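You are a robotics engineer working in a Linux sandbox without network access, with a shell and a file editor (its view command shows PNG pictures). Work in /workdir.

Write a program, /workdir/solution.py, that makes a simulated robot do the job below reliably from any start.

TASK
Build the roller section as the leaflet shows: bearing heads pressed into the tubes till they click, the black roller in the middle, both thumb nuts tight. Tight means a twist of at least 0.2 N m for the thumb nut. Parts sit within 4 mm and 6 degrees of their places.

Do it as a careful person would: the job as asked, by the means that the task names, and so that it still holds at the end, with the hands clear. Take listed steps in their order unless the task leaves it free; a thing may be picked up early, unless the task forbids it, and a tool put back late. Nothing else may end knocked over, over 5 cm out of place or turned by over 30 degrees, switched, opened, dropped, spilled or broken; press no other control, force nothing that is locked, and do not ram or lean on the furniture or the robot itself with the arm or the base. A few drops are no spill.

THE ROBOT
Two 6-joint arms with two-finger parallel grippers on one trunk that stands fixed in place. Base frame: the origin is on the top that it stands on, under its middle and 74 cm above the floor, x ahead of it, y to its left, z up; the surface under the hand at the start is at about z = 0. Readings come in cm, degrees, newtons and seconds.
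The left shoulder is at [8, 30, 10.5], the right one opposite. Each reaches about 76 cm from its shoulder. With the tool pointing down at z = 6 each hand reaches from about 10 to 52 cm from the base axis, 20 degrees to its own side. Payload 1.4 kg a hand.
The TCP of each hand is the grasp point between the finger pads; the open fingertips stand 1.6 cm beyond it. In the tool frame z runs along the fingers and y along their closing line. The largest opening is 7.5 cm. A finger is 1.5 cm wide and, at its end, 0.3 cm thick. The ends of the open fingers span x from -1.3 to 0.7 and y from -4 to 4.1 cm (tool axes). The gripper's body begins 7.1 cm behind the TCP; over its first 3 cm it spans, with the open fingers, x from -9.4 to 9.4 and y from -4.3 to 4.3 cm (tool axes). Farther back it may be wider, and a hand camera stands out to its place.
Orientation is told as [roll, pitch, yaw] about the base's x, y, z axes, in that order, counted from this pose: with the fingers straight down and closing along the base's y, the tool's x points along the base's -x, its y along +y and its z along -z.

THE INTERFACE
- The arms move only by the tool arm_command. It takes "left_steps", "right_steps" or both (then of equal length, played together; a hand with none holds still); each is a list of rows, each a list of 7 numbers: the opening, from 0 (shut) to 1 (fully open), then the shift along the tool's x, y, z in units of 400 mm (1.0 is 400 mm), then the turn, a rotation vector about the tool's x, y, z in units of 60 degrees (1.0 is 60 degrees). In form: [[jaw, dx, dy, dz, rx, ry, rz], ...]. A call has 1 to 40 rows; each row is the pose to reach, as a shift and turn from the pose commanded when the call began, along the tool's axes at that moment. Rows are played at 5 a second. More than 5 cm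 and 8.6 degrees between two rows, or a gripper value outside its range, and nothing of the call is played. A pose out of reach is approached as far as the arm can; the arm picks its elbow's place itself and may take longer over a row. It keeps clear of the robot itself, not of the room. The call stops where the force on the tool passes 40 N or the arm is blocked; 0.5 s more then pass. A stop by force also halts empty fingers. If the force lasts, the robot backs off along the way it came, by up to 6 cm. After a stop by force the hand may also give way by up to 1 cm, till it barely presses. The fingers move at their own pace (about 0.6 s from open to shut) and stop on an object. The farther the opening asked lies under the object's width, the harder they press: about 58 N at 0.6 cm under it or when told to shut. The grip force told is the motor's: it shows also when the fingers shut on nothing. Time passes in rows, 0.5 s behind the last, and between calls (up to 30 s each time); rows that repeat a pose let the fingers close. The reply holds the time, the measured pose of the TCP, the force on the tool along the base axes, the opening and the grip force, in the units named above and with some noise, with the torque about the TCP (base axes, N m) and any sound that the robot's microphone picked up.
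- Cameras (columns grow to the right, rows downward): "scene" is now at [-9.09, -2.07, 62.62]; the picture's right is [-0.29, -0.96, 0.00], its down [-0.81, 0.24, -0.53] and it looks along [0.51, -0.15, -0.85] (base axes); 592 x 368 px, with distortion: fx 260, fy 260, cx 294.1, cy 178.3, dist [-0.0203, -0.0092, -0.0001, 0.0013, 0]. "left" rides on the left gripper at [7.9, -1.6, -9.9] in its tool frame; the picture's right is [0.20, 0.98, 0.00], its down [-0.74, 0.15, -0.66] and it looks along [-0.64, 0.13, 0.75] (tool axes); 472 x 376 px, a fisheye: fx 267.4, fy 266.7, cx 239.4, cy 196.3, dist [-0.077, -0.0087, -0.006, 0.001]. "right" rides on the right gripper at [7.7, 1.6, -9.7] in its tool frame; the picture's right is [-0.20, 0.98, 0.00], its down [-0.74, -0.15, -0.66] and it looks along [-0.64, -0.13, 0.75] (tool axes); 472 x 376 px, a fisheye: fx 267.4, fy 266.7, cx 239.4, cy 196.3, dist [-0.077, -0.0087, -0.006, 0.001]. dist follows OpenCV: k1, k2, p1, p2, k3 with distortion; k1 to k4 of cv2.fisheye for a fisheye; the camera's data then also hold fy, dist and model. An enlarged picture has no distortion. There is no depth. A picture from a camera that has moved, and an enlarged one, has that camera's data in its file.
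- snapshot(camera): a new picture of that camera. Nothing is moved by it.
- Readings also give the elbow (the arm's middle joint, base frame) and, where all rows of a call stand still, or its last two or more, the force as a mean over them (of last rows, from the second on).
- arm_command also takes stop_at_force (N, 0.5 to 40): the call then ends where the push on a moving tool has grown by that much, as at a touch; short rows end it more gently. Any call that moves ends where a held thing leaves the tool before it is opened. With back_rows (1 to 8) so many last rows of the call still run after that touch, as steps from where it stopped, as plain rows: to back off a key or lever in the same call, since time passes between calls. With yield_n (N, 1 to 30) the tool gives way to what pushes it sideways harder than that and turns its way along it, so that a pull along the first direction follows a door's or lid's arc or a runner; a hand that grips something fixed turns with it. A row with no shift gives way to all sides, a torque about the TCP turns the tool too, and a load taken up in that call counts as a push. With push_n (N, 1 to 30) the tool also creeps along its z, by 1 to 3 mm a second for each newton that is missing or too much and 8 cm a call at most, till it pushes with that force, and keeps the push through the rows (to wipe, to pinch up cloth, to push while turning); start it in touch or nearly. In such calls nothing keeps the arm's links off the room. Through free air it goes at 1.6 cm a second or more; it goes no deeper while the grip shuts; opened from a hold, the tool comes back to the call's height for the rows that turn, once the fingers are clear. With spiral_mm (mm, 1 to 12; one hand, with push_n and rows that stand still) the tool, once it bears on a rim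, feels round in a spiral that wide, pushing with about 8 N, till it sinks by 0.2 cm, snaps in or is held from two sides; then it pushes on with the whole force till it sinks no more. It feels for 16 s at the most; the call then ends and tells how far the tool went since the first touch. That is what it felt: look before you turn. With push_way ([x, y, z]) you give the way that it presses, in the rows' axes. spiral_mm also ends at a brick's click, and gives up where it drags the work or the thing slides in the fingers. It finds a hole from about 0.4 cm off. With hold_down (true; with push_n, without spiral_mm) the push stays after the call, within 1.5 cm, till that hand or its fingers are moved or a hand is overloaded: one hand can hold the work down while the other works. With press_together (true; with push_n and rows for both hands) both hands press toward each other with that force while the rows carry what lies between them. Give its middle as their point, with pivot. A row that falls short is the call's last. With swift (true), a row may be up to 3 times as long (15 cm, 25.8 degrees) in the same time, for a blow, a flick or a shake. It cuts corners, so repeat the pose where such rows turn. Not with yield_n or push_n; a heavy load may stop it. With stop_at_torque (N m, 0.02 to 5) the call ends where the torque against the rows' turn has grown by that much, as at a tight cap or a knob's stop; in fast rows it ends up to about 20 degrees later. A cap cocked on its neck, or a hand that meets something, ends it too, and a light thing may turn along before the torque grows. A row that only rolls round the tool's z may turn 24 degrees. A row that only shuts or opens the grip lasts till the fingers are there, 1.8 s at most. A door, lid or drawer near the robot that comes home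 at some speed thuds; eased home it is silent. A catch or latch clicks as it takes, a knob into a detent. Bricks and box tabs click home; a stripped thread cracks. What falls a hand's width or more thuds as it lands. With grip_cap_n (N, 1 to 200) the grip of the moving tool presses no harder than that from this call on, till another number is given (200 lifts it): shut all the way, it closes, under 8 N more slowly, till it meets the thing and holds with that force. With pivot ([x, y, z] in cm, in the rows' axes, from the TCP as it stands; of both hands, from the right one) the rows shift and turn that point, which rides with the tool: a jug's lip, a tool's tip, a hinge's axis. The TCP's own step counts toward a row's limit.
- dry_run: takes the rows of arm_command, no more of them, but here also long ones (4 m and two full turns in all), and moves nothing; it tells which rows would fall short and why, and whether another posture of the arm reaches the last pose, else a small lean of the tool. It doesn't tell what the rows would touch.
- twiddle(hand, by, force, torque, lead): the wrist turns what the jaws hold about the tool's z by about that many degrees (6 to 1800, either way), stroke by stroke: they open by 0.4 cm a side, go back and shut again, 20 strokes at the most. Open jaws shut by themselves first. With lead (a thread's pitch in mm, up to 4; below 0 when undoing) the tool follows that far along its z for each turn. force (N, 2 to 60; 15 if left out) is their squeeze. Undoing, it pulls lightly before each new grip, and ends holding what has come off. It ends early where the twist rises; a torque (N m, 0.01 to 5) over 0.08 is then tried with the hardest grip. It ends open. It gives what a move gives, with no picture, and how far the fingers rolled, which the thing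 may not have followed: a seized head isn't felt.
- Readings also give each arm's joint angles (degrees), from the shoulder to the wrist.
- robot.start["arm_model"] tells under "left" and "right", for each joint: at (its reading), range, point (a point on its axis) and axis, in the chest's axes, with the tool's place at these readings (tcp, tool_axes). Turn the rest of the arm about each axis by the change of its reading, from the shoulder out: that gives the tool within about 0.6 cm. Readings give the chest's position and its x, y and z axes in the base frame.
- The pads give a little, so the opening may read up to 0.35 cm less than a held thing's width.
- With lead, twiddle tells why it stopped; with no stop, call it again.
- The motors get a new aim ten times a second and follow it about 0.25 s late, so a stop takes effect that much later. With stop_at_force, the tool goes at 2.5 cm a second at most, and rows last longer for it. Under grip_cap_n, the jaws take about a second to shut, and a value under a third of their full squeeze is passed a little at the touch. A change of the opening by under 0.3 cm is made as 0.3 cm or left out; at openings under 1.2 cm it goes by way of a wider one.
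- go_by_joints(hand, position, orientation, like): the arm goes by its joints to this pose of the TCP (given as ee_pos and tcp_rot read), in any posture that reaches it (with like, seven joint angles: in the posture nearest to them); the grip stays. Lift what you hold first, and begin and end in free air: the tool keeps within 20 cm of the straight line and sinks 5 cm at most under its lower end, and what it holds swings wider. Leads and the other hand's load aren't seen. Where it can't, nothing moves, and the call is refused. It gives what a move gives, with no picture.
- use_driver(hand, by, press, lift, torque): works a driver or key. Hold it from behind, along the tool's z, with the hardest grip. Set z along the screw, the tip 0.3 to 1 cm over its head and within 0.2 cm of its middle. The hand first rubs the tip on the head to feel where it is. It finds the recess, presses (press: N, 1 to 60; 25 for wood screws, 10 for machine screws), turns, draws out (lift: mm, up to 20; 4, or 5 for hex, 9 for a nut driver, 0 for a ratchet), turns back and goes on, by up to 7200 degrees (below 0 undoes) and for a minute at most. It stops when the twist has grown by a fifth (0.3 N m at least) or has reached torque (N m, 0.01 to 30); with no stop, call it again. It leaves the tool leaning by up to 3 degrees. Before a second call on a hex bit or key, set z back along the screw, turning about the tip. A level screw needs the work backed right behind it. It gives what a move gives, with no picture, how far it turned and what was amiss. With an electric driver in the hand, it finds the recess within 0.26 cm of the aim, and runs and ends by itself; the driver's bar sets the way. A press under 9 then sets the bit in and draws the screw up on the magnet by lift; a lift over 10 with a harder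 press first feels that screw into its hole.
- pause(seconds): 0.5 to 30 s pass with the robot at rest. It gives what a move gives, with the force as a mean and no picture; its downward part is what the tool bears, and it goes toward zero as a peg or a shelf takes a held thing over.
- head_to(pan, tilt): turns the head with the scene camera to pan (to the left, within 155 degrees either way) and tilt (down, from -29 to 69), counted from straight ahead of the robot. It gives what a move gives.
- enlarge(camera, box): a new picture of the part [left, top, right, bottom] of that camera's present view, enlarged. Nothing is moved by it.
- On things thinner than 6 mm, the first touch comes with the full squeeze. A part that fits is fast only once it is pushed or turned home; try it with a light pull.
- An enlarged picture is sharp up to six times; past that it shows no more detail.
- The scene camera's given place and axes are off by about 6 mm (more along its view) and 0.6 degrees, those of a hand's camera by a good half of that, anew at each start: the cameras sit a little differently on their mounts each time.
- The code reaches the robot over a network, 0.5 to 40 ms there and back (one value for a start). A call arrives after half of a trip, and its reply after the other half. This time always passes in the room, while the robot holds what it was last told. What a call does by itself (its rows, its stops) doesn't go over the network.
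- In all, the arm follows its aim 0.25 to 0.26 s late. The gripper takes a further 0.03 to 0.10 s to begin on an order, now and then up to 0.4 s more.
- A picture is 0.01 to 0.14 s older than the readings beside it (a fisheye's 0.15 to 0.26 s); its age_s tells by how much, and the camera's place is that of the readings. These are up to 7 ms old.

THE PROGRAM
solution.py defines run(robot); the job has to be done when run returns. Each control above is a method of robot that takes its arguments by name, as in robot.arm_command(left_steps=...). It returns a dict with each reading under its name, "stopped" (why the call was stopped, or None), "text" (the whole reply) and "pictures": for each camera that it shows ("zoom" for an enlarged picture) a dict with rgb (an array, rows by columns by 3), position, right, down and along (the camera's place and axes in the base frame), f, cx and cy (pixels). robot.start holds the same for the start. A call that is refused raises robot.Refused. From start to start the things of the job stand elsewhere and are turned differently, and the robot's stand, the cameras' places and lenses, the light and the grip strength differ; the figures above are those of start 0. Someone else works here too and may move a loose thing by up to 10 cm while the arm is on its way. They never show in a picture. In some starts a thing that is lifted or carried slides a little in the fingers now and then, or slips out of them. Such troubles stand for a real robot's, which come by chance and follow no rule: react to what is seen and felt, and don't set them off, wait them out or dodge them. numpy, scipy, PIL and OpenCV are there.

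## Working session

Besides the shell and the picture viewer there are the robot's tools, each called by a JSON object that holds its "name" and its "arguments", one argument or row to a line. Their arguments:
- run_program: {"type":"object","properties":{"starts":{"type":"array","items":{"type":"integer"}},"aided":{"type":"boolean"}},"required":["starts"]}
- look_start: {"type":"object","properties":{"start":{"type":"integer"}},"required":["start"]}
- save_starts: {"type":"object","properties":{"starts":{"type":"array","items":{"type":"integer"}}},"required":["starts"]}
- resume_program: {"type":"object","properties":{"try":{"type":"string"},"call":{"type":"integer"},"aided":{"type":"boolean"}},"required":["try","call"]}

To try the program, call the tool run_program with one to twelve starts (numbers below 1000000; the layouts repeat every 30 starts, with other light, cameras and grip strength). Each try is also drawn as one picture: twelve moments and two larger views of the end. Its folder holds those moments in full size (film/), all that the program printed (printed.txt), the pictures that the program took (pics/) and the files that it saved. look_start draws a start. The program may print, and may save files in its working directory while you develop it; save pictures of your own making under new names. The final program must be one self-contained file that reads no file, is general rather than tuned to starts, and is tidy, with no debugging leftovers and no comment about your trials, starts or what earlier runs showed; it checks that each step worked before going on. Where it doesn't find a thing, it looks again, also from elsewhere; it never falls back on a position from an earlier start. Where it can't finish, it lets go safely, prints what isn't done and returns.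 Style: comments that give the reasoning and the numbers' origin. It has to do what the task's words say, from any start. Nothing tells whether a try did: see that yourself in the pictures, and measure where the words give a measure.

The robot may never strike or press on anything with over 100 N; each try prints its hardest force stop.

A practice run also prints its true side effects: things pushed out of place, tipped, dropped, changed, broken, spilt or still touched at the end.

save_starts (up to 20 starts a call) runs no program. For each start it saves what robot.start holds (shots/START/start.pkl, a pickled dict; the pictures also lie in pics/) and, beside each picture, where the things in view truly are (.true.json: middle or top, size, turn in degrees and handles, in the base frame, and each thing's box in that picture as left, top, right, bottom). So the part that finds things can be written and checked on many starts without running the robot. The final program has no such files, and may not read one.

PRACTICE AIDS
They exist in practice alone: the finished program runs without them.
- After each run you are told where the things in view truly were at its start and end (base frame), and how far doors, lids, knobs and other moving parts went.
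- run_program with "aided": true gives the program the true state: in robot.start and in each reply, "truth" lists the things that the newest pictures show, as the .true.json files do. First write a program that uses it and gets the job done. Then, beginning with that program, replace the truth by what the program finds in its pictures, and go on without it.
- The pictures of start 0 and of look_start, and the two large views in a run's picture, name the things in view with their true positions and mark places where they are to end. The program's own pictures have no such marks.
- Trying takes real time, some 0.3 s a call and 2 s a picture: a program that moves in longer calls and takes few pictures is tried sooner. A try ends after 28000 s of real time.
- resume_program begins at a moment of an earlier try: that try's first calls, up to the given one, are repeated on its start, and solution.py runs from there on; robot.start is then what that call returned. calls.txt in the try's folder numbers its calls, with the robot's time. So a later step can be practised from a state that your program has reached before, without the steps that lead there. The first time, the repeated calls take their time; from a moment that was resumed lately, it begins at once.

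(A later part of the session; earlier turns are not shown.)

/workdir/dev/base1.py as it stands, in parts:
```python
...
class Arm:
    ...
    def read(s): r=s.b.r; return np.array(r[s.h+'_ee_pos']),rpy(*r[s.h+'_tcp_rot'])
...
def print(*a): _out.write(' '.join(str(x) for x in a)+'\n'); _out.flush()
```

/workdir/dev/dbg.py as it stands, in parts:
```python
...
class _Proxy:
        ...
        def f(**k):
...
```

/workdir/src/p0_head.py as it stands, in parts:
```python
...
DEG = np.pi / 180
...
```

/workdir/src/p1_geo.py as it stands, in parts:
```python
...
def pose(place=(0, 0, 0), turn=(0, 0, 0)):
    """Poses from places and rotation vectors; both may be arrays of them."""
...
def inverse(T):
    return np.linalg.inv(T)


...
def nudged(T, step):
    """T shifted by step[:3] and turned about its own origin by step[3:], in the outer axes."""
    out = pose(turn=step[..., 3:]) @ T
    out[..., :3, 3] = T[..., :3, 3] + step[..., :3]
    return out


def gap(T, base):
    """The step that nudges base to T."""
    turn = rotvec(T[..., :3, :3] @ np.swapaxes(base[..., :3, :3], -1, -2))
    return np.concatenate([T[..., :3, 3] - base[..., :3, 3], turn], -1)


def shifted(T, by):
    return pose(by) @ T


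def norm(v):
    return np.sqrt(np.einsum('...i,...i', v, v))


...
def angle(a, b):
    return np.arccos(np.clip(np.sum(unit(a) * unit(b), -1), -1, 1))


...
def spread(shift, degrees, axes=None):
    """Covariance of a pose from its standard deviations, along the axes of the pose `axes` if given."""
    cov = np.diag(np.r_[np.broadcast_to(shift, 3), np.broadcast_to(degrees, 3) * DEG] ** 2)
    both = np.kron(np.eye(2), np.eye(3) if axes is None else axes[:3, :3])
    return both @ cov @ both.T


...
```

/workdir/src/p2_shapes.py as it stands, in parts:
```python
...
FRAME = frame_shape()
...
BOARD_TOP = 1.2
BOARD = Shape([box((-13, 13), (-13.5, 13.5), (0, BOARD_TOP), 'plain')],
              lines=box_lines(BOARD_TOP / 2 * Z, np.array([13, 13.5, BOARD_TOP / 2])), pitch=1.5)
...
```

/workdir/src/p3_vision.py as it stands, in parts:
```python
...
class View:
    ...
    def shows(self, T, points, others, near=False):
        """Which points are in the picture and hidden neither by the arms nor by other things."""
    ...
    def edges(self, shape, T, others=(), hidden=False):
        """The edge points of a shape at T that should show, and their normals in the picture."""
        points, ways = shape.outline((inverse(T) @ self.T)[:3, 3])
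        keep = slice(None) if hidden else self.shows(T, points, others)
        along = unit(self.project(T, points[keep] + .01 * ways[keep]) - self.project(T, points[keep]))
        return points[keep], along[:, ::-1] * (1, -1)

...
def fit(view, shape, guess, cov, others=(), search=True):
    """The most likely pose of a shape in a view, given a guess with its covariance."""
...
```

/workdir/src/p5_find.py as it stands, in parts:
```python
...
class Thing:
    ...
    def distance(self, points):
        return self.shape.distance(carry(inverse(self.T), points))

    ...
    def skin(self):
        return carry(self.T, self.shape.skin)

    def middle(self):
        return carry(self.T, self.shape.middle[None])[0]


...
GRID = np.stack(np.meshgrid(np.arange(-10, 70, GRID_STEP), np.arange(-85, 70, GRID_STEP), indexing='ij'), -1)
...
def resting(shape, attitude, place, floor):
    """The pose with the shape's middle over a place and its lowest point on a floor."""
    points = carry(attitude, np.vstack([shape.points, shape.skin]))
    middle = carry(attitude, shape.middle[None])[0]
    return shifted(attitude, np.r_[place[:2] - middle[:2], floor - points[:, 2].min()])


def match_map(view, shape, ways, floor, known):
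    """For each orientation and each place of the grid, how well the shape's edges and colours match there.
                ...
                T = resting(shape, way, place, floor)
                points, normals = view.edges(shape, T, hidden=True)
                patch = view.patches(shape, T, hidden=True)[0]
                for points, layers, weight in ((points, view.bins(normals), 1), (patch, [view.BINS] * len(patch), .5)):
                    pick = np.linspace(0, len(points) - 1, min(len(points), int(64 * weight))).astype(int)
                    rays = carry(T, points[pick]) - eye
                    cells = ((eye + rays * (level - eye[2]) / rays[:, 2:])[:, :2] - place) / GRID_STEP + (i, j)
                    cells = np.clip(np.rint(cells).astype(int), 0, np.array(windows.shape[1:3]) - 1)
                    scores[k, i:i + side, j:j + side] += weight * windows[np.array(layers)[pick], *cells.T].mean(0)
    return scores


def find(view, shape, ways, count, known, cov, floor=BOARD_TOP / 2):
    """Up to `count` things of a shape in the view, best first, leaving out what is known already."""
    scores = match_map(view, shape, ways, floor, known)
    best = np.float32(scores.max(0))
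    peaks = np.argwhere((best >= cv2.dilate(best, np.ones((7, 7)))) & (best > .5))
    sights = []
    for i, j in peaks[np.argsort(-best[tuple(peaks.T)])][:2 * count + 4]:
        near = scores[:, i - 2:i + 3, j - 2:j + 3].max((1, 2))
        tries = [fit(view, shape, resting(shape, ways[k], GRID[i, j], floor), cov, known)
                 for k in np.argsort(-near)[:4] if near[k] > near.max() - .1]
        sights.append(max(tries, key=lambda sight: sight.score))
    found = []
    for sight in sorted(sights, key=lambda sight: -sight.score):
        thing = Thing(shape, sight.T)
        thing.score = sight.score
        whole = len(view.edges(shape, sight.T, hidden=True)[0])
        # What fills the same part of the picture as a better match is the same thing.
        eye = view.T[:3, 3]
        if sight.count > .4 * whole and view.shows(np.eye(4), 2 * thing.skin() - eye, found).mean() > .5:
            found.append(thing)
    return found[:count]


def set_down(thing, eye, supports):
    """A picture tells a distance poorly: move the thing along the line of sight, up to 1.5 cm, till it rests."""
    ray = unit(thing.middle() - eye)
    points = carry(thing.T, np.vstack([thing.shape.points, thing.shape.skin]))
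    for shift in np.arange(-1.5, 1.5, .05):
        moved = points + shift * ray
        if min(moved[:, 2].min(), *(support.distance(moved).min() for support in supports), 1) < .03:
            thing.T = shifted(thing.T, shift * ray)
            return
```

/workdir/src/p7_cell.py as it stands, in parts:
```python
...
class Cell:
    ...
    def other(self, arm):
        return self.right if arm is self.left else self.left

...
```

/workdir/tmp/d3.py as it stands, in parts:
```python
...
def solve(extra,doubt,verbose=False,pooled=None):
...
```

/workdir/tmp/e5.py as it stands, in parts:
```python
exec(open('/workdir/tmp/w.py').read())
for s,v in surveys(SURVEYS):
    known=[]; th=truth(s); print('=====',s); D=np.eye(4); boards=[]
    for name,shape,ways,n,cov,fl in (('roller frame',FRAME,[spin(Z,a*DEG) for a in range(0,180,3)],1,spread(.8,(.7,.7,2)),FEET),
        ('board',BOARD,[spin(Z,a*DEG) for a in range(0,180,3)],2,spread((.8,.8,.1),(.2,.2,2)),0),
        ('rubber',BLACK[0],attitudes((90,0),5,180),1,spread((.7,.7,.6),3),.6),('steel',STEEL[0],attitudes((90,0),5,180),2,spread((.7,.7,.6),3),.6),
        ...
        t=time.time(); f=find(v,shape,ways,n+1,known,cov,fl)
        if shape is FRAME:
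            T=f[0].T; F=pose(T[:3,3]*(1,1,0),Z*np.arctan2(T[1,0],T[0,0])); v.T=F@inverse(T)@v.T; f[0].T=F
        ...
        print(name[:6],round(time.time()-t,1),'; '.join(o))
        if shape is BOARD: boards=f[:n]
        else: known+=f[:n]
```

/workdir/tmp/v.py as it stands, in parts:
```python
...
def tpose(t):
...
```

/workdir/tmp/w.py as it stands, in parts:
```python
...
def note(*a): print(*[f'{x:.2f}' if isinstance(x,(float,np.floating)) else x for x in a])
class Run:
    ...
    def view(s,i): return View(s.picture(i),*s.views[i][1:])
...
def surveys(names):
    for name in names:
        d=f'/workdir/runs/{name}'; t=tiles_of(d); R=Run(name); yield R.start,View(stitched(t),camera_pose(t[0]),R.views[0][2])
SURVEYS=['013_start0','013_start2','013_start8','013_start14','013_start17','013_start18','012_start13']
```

```bash
cd /workdir; python - <<'E'
s=open('src/p5_find.py').read()
s=s.replace("windows[np.array(layers)[pick], *cells.T].mean(0)","windows[np.array(layers, int)[pick], *cells.T].sum(0) / max(len(pick), 1)")
s=s.replace("""                    scores[k, i:i + side, j:j + side] += weight * windows[np.array(layers, int)[pick], *cells.T].sum(0) / max(len(pick), 1)
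""","""                    found = windows[np.array(layers, int)[pick], cells[:, 0], cells[:, 1]]
                    scores[k, i:i + side, j:j + side] += weight * found.sum(0) / max(len(pick), 1)
""")
s=s.replace("thing.score = sight.score","thing.score, thing.cov = sight.score, sight.cov")
s=s.replace("def set_down(",'''def level(view, flats):
    """Correct the camera's pose, given to 0.6 cm and 0.6 degrees, so that some flat things stand on the top."""
    def residuals(step):
        out = [step / np.repeat([.6, .6 * DEG], 3)]
        for thing in flats:
            T = nudged(view.T, step) @ inverse(view.T) @ thing.T
            root = np.linalg.cholesky((thing.cov + spread(.05, .2))[2:5, 2:5])
            out.append(np.linalg.solve(root, [T[2, 3], -T[1, 2], T[0, 2]]))
        return np.concatenate(out)

    camera = nudged(view.T, least_squares(residuals, np.zeros(6), loss='soft_l1').x)
    for thing in flats:
        T = camera @ inverse(view.T) @ thing.T
        place = camera[:3, 3] + (T[:3, 3] - camera[:3, 3]) * camera[2, 3] / (camera[2, 3] - T[2, 3])
        thing.T = pose(place, np.arctan2(T[1, 0], T[0, 0]) * Z)
    view.T = camera


def set_down(''')
open('src/p5_find.py','w').write(s)
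s=open('tmp/e5.py').read()
a=s.index("        if shape is FRAME:"); b=s.index("        o=[]")
s=s[:a]+'''        if shape is BOARD: note([(x.T[2,3].round(2),(angle(x.T[:3,2],Z)/DEG).round(2)) for x in known+f[:n]]); level(v,known+f[:n])
        if shape is BOARD: Ft=tpose([t for t in th if t['name']=='roller frame'][0])[1]; D=Ft[:3,3]-known[0].T[:3,3]; print(D,(np.arctan2(Ft[1,0],Ft[0,0])-np.arctan2(known[0].T[1,0],known[0].T[0,0]))/DEG)
'''+s[b:]
s=s.replace("D=np.eye(4)","D=0").replace("spread((.8,.8,.1),(.2,.2,2))","spread(.8,(.7,.7,2))").replace("in surveys(SURVEYS)","in surveys([SURVEYS[int(i)] for i in sys.argv[1:]])")
open('tmp/e5.py','w').write(s)
E
export OMP_NUM_THREADS=1; python tmp/e5.py 0 1 2 3 > tmp/o1.txt 2>&1 & python tmp/e5.py 4 5 6 > tmp/o2.txt 2>&1; wait; cat tmp/o1.txt tmp/o2.txt
```

```text
===== 0
roller 10.6 1.15 [ 0.1 -0.4 -0.2] t0/0; !0.70 [34. 17.  4.]
[(np.float64(-0.15), np.float64(0.23)), (np.float64(-0.76), np.float64(0.12)), (np.float64(-0.33), np.float64(0.46))]
[-0.32  0.07  0.  ] 0.373947287936668
board 7.2 1.22 [-0.   0.  -1.2] t0/0; 1.04 [-0.2 -0.1 -0. ] t0/0
rubber 2.6 1.34 [-0.  0. -0.] t90/90; !0.95 [33. 12.  4.]
steel 3.4 1.29 [-0.  -0.   0.1] t90/90; 1.28 [-0.  0.  0.] t90/90
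block 1.1 !1.08 [43. 28.  3.]; !0.76 [ 30. -26.   2.]
guide 4.5 1.38 [-0.2 -0.1  0. ] t90/0; 1.37 [-0.3 -0.2  0. ] t86/10; !0.75 [ 58. -20.   2.]
head 3.7 1.21 [-0.2 -0.   0. ] t0/0; 1.19 [-0.2 -0.1  0. ] t1/0; 1.18 [-0.2 -0.1  0. ] t1/0; 1.18 [-0.2 -0.1 -0. ] t0/0; 1.18 [-0.1 -0.1 -0. ] t0/0; 1.13 [-0.2 -0.1  0. ] t0/0; !0.89 [53. 42.  2.]
nut 4.4 1.28 [0.1 0.1 0. ] t1/0; 1.04 [-0.8 -0.6  1.4] t58/57; !0.92 [48. 51.  1.]
===== 2
roller 12.5 1.20 [ 0.6 -0.  -0.3] t1/0; !0.69 [40. 16.  4.]
[(np.float64(-0.3), np.float64(0.56)), (np.float64(-0.93), np.float64(1.03)), (np.float64(-0.7), np.float64(0.62))]
[-0.43 -0.32  0.  ] -1.0406013739794293
board 5.3 1.14 [-0.3  0.2 -1.2] t0/0; 1.07 [ 0.4 -0.1 -0. ] t0/0; !0.88 [ 41. -15.   0.]
rubber 3.3 1.36 [-0.3 -0.   0. ] t90/90; !0.93 [38. 15.  4.]
steel 4.1 1.30 [-0.2  0.2  0. ] t90/90; 1.27 [-0.2  0.1  0. ] t90/90; !1.09 [57.  4.  3.]
block 1.4 !1.01 [44. 28.  3.]; !0.80 [ 38. -33.   2.]
guide 4.7 1.38 [0.2 0.  0.1] t90/0; 1.36 [ 0.1 -0.2  0.1] t90/0; !0.84 [ 59. -23.   3.]
head 4.2 1.19 [ 0.  -0.2  0. ] t1/0; 1.18 [ 0.2 -0.2  0. ] t1/0; 1.18 [ 0.2 -0.   0. ] t0/0; 1.18 [ 0.2 -0.1  0. ] t1/0; 1.18 [ 0.1 -0.1  0. ] t0/0; 1.17 [0.1 0.  0. ] t1/0; !0.87 [53. 43.  2.]
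nut 4.3 1.33 [  2.6 -12.3   0.7] t125/0; 1.30 [  2.4 -11.2   0.7] t125/0; !1.30 [36. 16.  3.]
===== 8
roller 12.9 1.17 [-0.4  0.2 -0.8] t0/0; !0.80 [ 30. -29.   4.]
[(np.float64(-0.81), np.float64(0.29)), (np.float64(-1.07), np.float64(0.12)), (np.float64(-1.14), np.float64(0.21))]
[ 0.05 -0.03  0.  ] 0.15399152604560784
board 3.7 1.28 [ 1.2 55.   0. ] t0/0; 1.10 [-0.2  0.  -0. ] t0/0; !0.84 [ 33. -19.   1.]
rubber 1.5 1.23 [0. 0. 0.] t90/90; !1.06 [28.  8.  4.]
steel 2.3 1.22 [ 0.1  0.1 -0. ] t90/90; 1.20 [0.  0.1 0. ] t90/90; !0.98 [ 51. -20.   3.]
block 1.0 !1.03 [40. 22.  3.]; !0.78 [ 40. -38.   2.]
guide 5.4 1.40 [-0.2 -0.  -0. ] t86/10; 1.39 [-0.2  0.   0.1] t90/0; !0.83 [ 52. -33.   3.]
head 5.0 1.23 [-0.1 -0.1 -0. ] t35/35; 1.23 [-0.1 -0.  -0. ] t0/0; 1.21 [-0.1 -0.  -0. ] t0/0; 1.20 [-0.1 -0.   0. ] t0/0; 1.20 [-0.1  0.  -0. ] t0/0; 1.20 [-0.1 -0.  -0. ] t0/0; !0.85 [47. 36.  3.]
nut 3.2 1.25 [0.1 0.2 0. ] t1/0; 1.13 [ 0.1  0.1 -0. ] t0/0; !0.87 [49. 31.  1.]
===== 14
roller 12.8 1.20 [ 0.2 -0.3 -0.5] t0/0; !0.78 [41. 11.  0.]
[(np.float64(-0.49), np.float64(0.09)), (np.float64(-0.68), np.float64(0.26)), (np.float64(-0.73), np.float64(0.28))]
[-0.54  0.4   0.  ] -180.29207367313143
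board 7.1 1.27 [-0.   0.  -1.2] t0/0; 1.20 [ -0.  -55.8  -1.2] t0/0; !0.71 [50. 15.  0.]
rubber 3.5 1.33 [-0.1  0.   0. ] t90/90; !0.91 [39. 10.  4.]
steel 2.9 1.24 [0.  0.1 0. ] t90/90; 1.23 [-3.2 -1.6  0.1] t91/90; !1.13 [39.  9.  4.]
block 0.6 !1.12 [43. 23.  3.]; !0.74 [ 30. -39.   2.]
guide 2.5 1.40 [-0.1 -0.1  0. ] t87/10; 1.39 [-0.1 -0.1  0.1] t90/0; !0.33 [37. 44.  2.]
head 3.0 1.23 [-0.1 -0.  -0. ] t0/0; 1.21 [-0.1 -0.   0. ] t0/0; 1.20 [-0.1 -0.1 -0. ] t1/0; 1.18 [-0.1 -0.1  0. ] t0/0; 1.17 [-0.1 -0.1 -0. ] t0/0; 1.16 [-0.1 -0.1  0. ] t0/0; !0.88 [54. 36.  2.]
nut 4.7 1.24 [0. 0. 0.] t0/0; 1.14 [ 0.  0. -0.] t64/64; !0.93 [54. 31.  1.]
===== 17
roller 10.8 1.11 [-0.  -0.2 -0.8] t0/0; !0.66 [37. 27.  4.]
[(np.float64(-0.84), np.float64(0.21)), (np.float64(-1.26), np.float64(0.3)), (np.float64(-1.14), np.float64(0.3))]
[0.02 0.02 0.  ] -179.88853894850465
board 6.4 1.26 [-0.2  0.  -1.2] t0/0; 1.11 [-0.1 -0.1 -0. ] t0/0; !0.83 [39. 15.  1.]
rubber 3.3 1.25 [-0.1  0.   0. ] t90/90
steel 3.2 1.18 [-0.1  0.1  0. ] t90/90; 1.13 [-0.1  0.1  0. ] t90/90; !1.09 [56. 13.  3.]
block 1.1 !1.11 [43. 42.  3.]; !0.78 [ 29. -19.   2.]
guide 4.3 1.38 [-0.1 -0.1  0. ] t90/0; 1.35 [-0.  -0.1  0.1] t90/90; !0.60 [54. -4.  3.]
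head 3.6 1.27 [-0.1 -0.   0. ] t1/0; 1.23 [-0.1 -0.1  0. ] t1/0; 1.22 [-0.1 -0.1  0. ] t1/0; 1.20 [-0.1 -0.1 -0. ] t1/0; 1.20 [-0.1 -0.   0. ] t0/0; 1.20 [-0.  -0.1 -0. ] t0/0; !0.82 [53. 57.  2.]
nut 3.1 1.30 [ 13.3 -12.3   0.7] t130/0; 1.23 [-0.1  0.1  0. ] t1/0; !1.14 [23. 46.  1.]
===== 18
roller 13.6 1.18 [-0.5 -0.5  0.6] t1/0; !0.68 [37. 25.  4.]
[(np.float64(0.64), np.float64(0.6)), (np.float64(1.36), np.float64(0.55)), (np.float64(0.67), np.float64(0.5))]
[0.39 0.82 0.  ] -0.6408586303212521
board 3.8 1.08 [ 0.1 -0.2 -1.2] t0/0; 1.02 [ 0.4  0.  -0. ] t0/0
rubber 2.9 1.29 [-0.4 -0.2  0.1] t91/90; !0.92 [37. 23.  4.]
steel 3.7 1.20 [-0.6 -0.1  0.1] t91/90; 1.17 [-0.5 -0.2  0.1] t91/90; !1.08 [55.  6.  3.]
block 1.2 !1.27 [42. 36.  3.]; !0.78 [ 30. -24.   2.]
guide 4.8 1.39 [ 0.6 -0.1  0. ] t90/0; 1.38 [0.5 0.  0.1] t90/0
head 4.8 1.33 [ 0.2  0.  -0. ] t32/33; 1.21 [0.3 0.  0. ] t1/0; 1.20 [0.2 0.1 0. ] t1/0; 1.20 [0.2 0.2 0. ] t1/0; 1.20 [0.4 0.1 0. ] t1/0; 1.18 [0.4 0.1 0. ] t1/0; !0.86 [51. 51.  2.]
nut 3.6 1.35 [13.1 -9.4  0.7] t131/0; 1.22 [-0.6 -0.4  0. ] t2/0; !1.03 [ 23. -35.   2.]
===== 13
roller 13.8 1.23 [ 0.3 -0.8 -0.8] t1/0; !0.85 [54. -8.  3.]
[(np.float64(-0.83), np.float64(0.86)), (np.float64(-1.63), np.float64(0.86)), (np.float64(-3.2), np.float64(0.7))]
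[-0.8   1.09  0.  ] -0.05911150546342408
board 5.4 1.17 [-0.6  0.2 -1.2] t0/0; 1.14 [ 0.1  0.4 -0. ] t0/0; !0.87 [41. -5. -0.]
rubber 1.9 1.36 [-0.5  0.2  0.1] t91/90; !0.97 [33. 15.  4.]
steel 2.5 1.26 [-0.4  0.2  0.1] t91/90; 1.24 [-0.4  0.2  0.1] t91/90; !1.01 [56. -5.  3.]
block 1.4 !1.12 [38. 28.  3.]; !0.75 [ 32. -27.   2.]
guide 5.5 1.39 [-0.6  0.   1.3] t90/0; 1.38 [ 0.5 -1.   0.1] t90/0
head 3.9 1.23 [-0.  -0.3  0. ] t1/0; 1.22 [ 0.  -0.6  0. ] t1/0; 1.20 [ 0.2 -0.6  0. ] t2/0; 1.20 [ 0.1 -0.4  0. ] t1/0; 1.17 [ 0.2 -0.3  0.1] t2/0; 1.13 [ 0.3 -0.6  0. ] t2/0; !0.90 [48. 41.  2.]
nut 3.6 1.32 [-0.5  0.3  0. ] t2/0; 1.31 [-0.6  0.2  0. ] t1/0; !0.93 [42. 51.  2.]
```

```bash
cd /workdir; python - <<'E'
s=open('src/p5_find.py').read()
a=s.index("def find("); b=s.index("def level(")
s=s[:a]+'''def find(view, shape, ways, count, known, cov, floor=BOARD_TOP / 2):
    """Up to `count` things of a shape in the view, best first, leaving out what is known already."""
    scores = match_map(view, shape, ways, floor, known)
    best = np.float32(scores.max(0))
    peaks = np.argwhere((best >= cv2.dilate(best, np.ones((7, 7)))) & (best > .5))
    things = []
    for i, j in peaks[np.argsort(-best[tuple(peaks.T)])][:2 * count + 5]:
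        near, tried = scores[:, i - 2:i + 3, j - 2:j + 3].max((1, 2)), []
        for k in np.argsort(-near):
            if len(tried) < 4 and near[k] > near.max() - .2 and all(norm(gap(ways[k], way)) > 10 * DEG for way in tried):
                tried.append(ways[k])
                sight = fit(view, shape, resting(shape, ways[k], GRID[i, j], floor), cov, known)
                thing = Thing(shape, sight.T)
                shown = sight.count / len(view.edges(shape, sight.T, hidden=True)[0])
                thing.score, thing.cov = sight.score * shown ** .2, sight.cov
                if not any(thing.sunk(other) for other in known if other.shape is not BOARD):
                    things.append(thing)
    found = []
    for thing in sorted(things, key=lambda thing: -thing.score):
        # What fills the same part of the picture as a better match is the same thing.
        if view.shows(np.eye(4), 2 * thing.skin() - view.T[:3, 3], found).mean() > .5:
            found.append(thing)
    return found[:count]


'''+s[b:]
s=s.replace("""    def middle(self):""","""    def sunk(self, other):
        \"\"\"Whether it lies deeper in another thing than an error of sight explains.\"\"\"
        return other.distance(self.skin()).min() < -.7

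    def middle(self):""")
a=s.index("    for shift in np.arange(-1.5")
s=s[:a]+'''    shifts = np.arange(-1.5, 1.5, .05)
    moved = points + np.multiply.outer(shifts, ray)[:, None]
    free = np.min([moved[..., 2]] + [support.distance(moved) for support in supports], (0, 2)) > 0
    touches = shifts[:-1][free[:-1] & ~free[1:]]
    if len(touches):
        thing.T = shifted(thing.T, min(touches, key=abs) * ray)


'''
open('src/p5_find.py','w').write(s)
s=open('tmp/e5.py').read()
s=s.replace("        if shape is BOARD: boards=f[:n]\n        else: known+=f[:n]","        if shape is BOARD: boards=f[:n]\n        known+=f[:n]").replace("note([(x.T[2,3].round(2),(angle(x.T[:3,2],Z)/DEG).round(2)) for x in known+f[:n]])","note(np.array([x.T[2,3] for x in known+f[:n]]))")
open('tmp/e5.py','w').write(s)
E
export OMP_NUM_THREADS=1; python tmp/e5.py 0 1 2 3 > tmp/o1.txt 2>&1 & python tmp/e5.py 4 5 6 > tmp/o2.txt 2>&1; wait; cat tmp/o1.txt tmp/o2.txt | grep -v "^head\|^block\|^roller"
```

```text
===== 0
[-0.15 -0.74 -0.33]
[-0.33  0.07  0.  ] 0.37457381835350306
board 6.6 1.22 [-0.   0.  -1.2] t0/0; 1.03 [-0.2 -0.1  0. ] t0/0
rubber 2.2 1.34 [-0.  0.  0.] t90/90; !0.95 [34. 12.  3.]
steel 3.8 1.29 [-0. -0.  0.] t90/90; 1.28 [-0.   0.   0.1] t90/90
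guide 4.2 1.38 [-0.3 -0.1  0. ] t90/0; 1.37 [-0.2 -0.2 -0. ] t86/10; !0.71 [ 59. -20.   3.]
nut 5.5 1.28 [0.1 0.1 0. ] t1/0; 1.04 [-0.8 -0.6  1.4] t58/57; !0.88 [47. 42.  1.]
===== 2
[-0.3  -0.71 -0.7 ]
[-0.43 -0.19  0.  ] -1.0493291767233799
board 7.2 1.13 [-0.4  0.  -1.2] t0/0; 1.07 [ 0.4 -0.  -0. ] t0/0; !0.91 [ 40. -15.   1.]
rubber 3.0 1.36 [-0.3 -0.1  0. ] t90/90; !0.93 [38. 15.  4.]
steel 3.6 1.30 [-0.2  0.2  0. ] t90/90; 1.27 [-0.3 -0.   0. ] t90/90; !1.08 [56.  4.  3.]
guide 5.6 1.36 [ 0.2 -0.2  0.1] t90/0; 1.32 [0.3 0.1 0.1] t90/0; !0.76 [ 58. -23.   2.]
nut 5.8 1.24 [-0.4  0.1  0. ] t1/0; 1.14 [-0.5  0.1  0. ] t179/180; !0.97 [54. 37.  1.]
===== 8
[-0.81 -1.06 -1.13]
[ 0.05 -0.03  0.  ] 0.1585057025434307
board 5.0 1.28 [ 1.2 55.  -0. ] t0/0; 1.06 [-0.2  0.   0. ] t0/0; !0.83 [ 33. -19.  -0.]
rubber 2.8 1.23 [-0.   0.   0.1] t90/90; !1.06 [28.  8.  4.]
steel 3.6 1.22 [0. 0. 0.] t90/90; 1.20 [0.  0.1 0. ] t90/90; !1.01 [51.  1.  3.]
guide 6.3 1.39 [-0.2  0.   0.1] t90/0; 1.39 [-0.2 -0.   0. ] t86/10; !0.79 [ 54. -34.   3.]
nut 5.1 1.25 [0.  0.2 0.1] t1/0; 1.13 [0.1 0.1 0. ] t0/0; !1.05 [48. 32.  2.]
===== 14
[-0.49 -0.68 -0.73]
[-0.54  0.4   0.  ] -180.29194315365174
board 3.9 1.27 [-0.   0.  -1.2] t0/0; 1.20 [ -0.  -55.8  -1.2] t0/0; !0.71 [49. 15.  1.]
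rubber 2.9 1.33 [-0.1  0.   0.1] t90/90; !0.98 [33.  8.  4.]
steel 3.8 1.23 [0. 0. 0.] t90/90; 1.14 [-3.2 -0.6  0.1] t89/90; !1.12 [39.  9.  4.]
guide 5.6 1.37 [-0.1 -0.1  0. ] t87/10; 1.29 [-0.2 -0.   0.2] t89/0; !0.75 [ 40. -54.   2.]
nut 2.8 1.24 [0. 0. 0.] t0/0; 1.14 [-0. -0. -0.] t64/64; !0.95 [34. 10.  3.]
===== 17
[-0.84 -1.26 -1.15]
[0.03 0.02 0.  ] -179.8884374870928
board 6.8 1.26 [-0.2  0.  -1.2] t0/0; 1.11 [-0.1 -0.1  0. ] t0/0; !0.79 [39. 15.  1.]
rubber 2.7 1.25 [-0.1  0.   0.1] t90/90; !0.83 [33. 27.  3.]
steel 3.2 1.18 [-0.   0.1  0. ] t90/90; 1.12 [-0.1  0.1  0. ] t90/90; !1.09 [55.  3.  4.]
guide 5.1 1.38 [-0.1 -0.1  0.1] t90/0; 1.35 [-0.  -0.1  0.1] t90/90; !0.62 [55. -4.  3.]
nut 5.2 1.23 [-0.1  0.1  0. ] t1/0; 1.14 [-0.1  0.1  0. ] t48/48; !0.95 [39. -1.  1.]
===== 18
[0.65 1.36 0.66]
[0.4  0.82 0.  ] -0.6436602230891227
board 6.8 1.08 [ 0.1 -0.2 -1.2] t0/0; 1.02 [ 0.4  0.  -0. ] t0/0
rubber 3.4 1.26 [-0.4 -0.2  0.1] t91/90; !0.93 [37. 23.  4.]
steel 3.3 1.21 [-0.6 -0.1  0.1] t91/90; 1.19 [-0.5 -0.2  0.1] t91/90; !1.10 [55.  6.  3.]
guide 5.5 1.39 [ 0.6 -0.1  0.1] t90/0; 1.30 [0.4 0.  0.2] t89/0
nut 5.0 1.22 [-0.6 -0.4  0. ] t2/0; 1.01 [-0.6 -0.6  0. ] t17/17; !1.00 [ 23. -37.   2.]
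===== 13
[-0.83 -1.61 -3.23]
[-0.81  1.11  0.  ] -0.05756715515892698
board 6.0 1.17 [-0.6  0.2 -1.2] t0/0; 1.12 [0.1 0.4 0. ] t0/0; !0.80 [ 56. -12.   1.]
rubber 3.2 1.36 [-0.5  0.2  0.2] t91/90; !0.97 [33. 15.  4.]
steel 3.9 1.26 [-0.4  0.2  0.1] t91/90; 1.24 [-0.5  0.2  0.2] t91/90; !1.04 [53. -5.  3.]
guide 5.2 1.39 [-0.4 -0.1  1.2] t90/0; 1.38 [ 0.5 -1.   0.1] t90/0
nut 5.2 1.32 [-0.5  0.2  0. ] t2/0; 1.31 [-0.6  0.2  0. ] t1/0; !0.93 [42. 51.  2.]
```

```bash
cd /workdir && ls -la . src dev tmp | head -120 && wc -l src/*.py dev/*.py
```

```text
.:
total 104
drwxr-xr-x 10 agent agent  4096 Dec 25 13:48 .
drwxr-xr-x 22 root  root   4096 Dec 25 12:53 ..
drwxr-xr-x  2 agent agent  4096 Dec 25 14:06 __pycache__
drwxr-xr-x  2 agent agent  4096 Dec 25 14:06 dev
-rwxr-xr-x  1 agent agent   163 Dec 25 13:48 mk.sh
drwxr-xr-x  2 agent agent  4096 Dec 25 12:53 pics
drwxr-xr-x 24 agent agent  4096 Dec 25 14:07 runs
drwxr-xr-x 22 agent agent  4096 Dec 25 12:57 shots
-rw-r--r--  1 agent agent 58371 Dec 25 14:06 solution.py
drwxr-xr-x  2 agent agent  4096 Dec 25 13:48 src
drwxr-xr-x  3 agent agent  4096 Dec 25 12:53 start0
drwxr-xr-x  2 agent agent  4096 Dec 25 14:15 tmp

dev:
total 60
drwxr-xr-x  2 agent agent 4096 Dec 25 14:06 .
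drwxr-xr-x 10 agent agent 4096 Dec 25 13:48 ..
-rw-r--r--  1 agent agent 1750 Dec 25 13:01 base0.py
-rw-r--r--  1 agent agent 3289 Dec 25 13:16 base1.py
-rw-r--r--  1 agent agent 1677 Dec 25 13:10 cam.py
-rw-r--r--  1 agent agent 2603 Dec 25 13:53 dbg.py
-rw-r--r--  1 agent agent 1085 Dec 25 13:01 e1.py
-rw-r--r--  1 agent agent 1176 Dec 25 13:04 e2.py
-rw-r--r--  1 agent agent 1080 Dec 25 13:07 e3.py
-rw-r--r--  1 agent agent 1464 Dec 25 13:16 e4.py
-rw-r--r--  1 agent agent 1431 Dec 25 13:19 e5.py
-rw-r--r--  1 agent agent 1282 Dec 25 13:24 e6.py
-rw-r--r--  1 agent agent 1719 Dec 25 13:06 kin.py
-rw-r--r--  1 agent agent 2091 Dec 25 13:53 x1.py
-rw-r--r--  1 agent agent  933 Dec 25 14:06 x2.py

src:
total 80
drwxr-xr-x  2 agent agent  4096 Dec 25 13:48 .
drwxr-xr-x 10 agent agent  4096 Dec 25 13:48 ..
-rw-r--r--  1 agent agent   539 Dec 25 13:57 p0_head.py
-rw-r--r--  1 agent agent  2451 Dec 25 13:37 p1_geo.py
-rw-r--r--  1 agent agent  9526 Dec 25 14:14 p2_shapes.py
-rw-r--r--  1 agent agent 11679 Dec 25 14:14 p3_vision.py
-rw-r--r--  1 agent agent  5809 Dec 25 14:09 p4_kin.py
-rw-r--r--  1 agent agent  7032 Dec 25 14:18 p5_find.py
-rw-r--r--  1 agent agent 14680 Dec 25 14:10 p6_arm.py
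-rw-r--r--  1 agent agent  7901 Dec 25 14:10 p7_cell.py

tmp:
total 135700
drwxr-xr-x  2 agent agent     4096 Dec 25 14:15 .
drwxr-xr-x 10 agent agent     4096 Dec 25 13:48 ..
-rw-r--r--  1 agent agent      934 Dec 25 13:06 a1.py
-rw-r--r--  1 agent agent     2814 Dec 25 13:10 a2.py
-rw-r--r--  1 agent agent     2933 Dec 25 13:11 a3.py
-rw-r--r--  1 agent agent     1457 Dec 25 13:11 a4.py
-rw-r--r--  1 agent agent     1567 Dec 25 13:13 a5.py
-rw-r--r--  1 agent agent     1017 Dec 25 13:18 a6.py
-rw-r--r--  1 agent agent     2484 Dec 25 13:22 a7.py
-rw-r--r--  1 agent agent      428 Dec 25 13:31 b1.py
-rw-r--r--  1 agent agent      690 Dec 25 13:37 b2.py
-rw-r--r--  1 agent agent     1136 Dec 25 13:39 b3.py
-rw-r--r--  1 agent agent      959 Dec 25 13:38 b4.py
-rw-r--r--  1 agent agent     1285 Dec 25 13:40 b5.py
-rw-r--r--  1 agent agent      874 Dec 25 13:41 b6.py
-rw-r--r--  1 agent agent     1909 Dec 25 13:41 b7.py
-rw-r--r--  1 agent agent     1182 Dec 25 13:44 b8.py
-rw-r--r--  1 agent agent      447 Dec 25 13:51 c1.py
-rw-r--r--  1 agent agent     1278 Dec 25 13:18 cal0.py
-rw-r--r--  1 agent agent      675 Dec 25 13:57 d1.py
-rw-r--r--  1 agent agent      905 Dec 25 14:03 d2.py
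-rw-r--r--  1 agent agent     2262 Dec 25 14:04 d3.py
-rw-r--r--  1 agent agent     1044 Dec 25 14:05 d4.py
-rw-r--r--  1 agent agent     1917 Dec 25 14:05 d5.py
-rw-r--r--  1 agent agent     1718 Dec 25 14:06 d6.py
-rw-r--r--  1 agent agent      356 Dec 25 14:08 d7.py
-rw-r--r--  1 agent agent      172 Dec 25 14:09 d8.py
-rw-r--r--  1 agent agent     1017 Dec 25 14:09 d9.py
-rw-r--r--  1 agent agent     1160 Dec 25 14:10 e1.py
-rw-r--r--  1 agent agent     1066 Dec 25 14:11 e2.py
-rw-r--r--  1 agent agent     1395 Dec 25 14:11 e3.py
-rw-r--r--  1 agent agent      378 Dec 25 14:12 e4.py
-rw-r--r--  1 agent agent     1755 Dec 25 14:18 e5.py
-rw-r--r--  1 agent agent 36911454 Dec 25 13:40 fv.pkl
-rw-r--r--  1 agent agent      331 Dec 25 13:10 lib.py
-rw-r--r--  1 agent agent  1615248 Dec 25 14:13 m.png
-rw-r--r--  1 agent agent  1542037 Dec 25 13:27 m2.png
-rw-r--r--  1 agent agent      679 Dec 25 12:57 mont.py
-rw-r--r--  1 agent agent     3098 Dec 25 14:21 o1.txt
-rw-r--r--  1 agent agent     2287 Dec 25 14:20 o2.txt
-rw-r--r--  1 agent agent 37116797 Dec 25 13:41 ov.pkl
-rw-r--r--  1 agent agent   118589 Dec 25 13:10 pnp.pkl
-rw-r--r--  1 agent agent    52184 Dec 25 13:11 pnp2.pkl
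-rw-r--r--  1 agent agent   473555 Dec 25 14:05 seg.pkl
-rw-r--r--  1 agent agent      649 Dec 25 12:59 tr.py
-rw-r--r--  1 agent agent     4628 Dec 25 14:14 v.py
-rw-r--r--  1 agent agent     2027 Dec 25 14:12 w.py
-rw-r--r--  1 agent agent 60946873 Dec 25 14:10 zooms.pkl
   22 src/p0_head.py
   77 src/p1_geo.py
  175 src/p2_shapes.py
  215 src/p3_vision.py
  108 src/p4_kin.py
  133 src/p5_find.py
  297 src/p6_arm.py
  147 src/p7_cell.py
   31 dev/base0.py
   57 dev/base1.py
   32 dev/cam.py
   43 dev/dbg.py
   21 dev/e1.py
   25 dev/e2.py
   22 dev/e3.py
   24 dev/e4.py
   31 dev/e5.py
   24 dev/e6.py
   35 dev/kin.py
   26 dev/x1.py
   17 dev/x2.py
 1562 total
```

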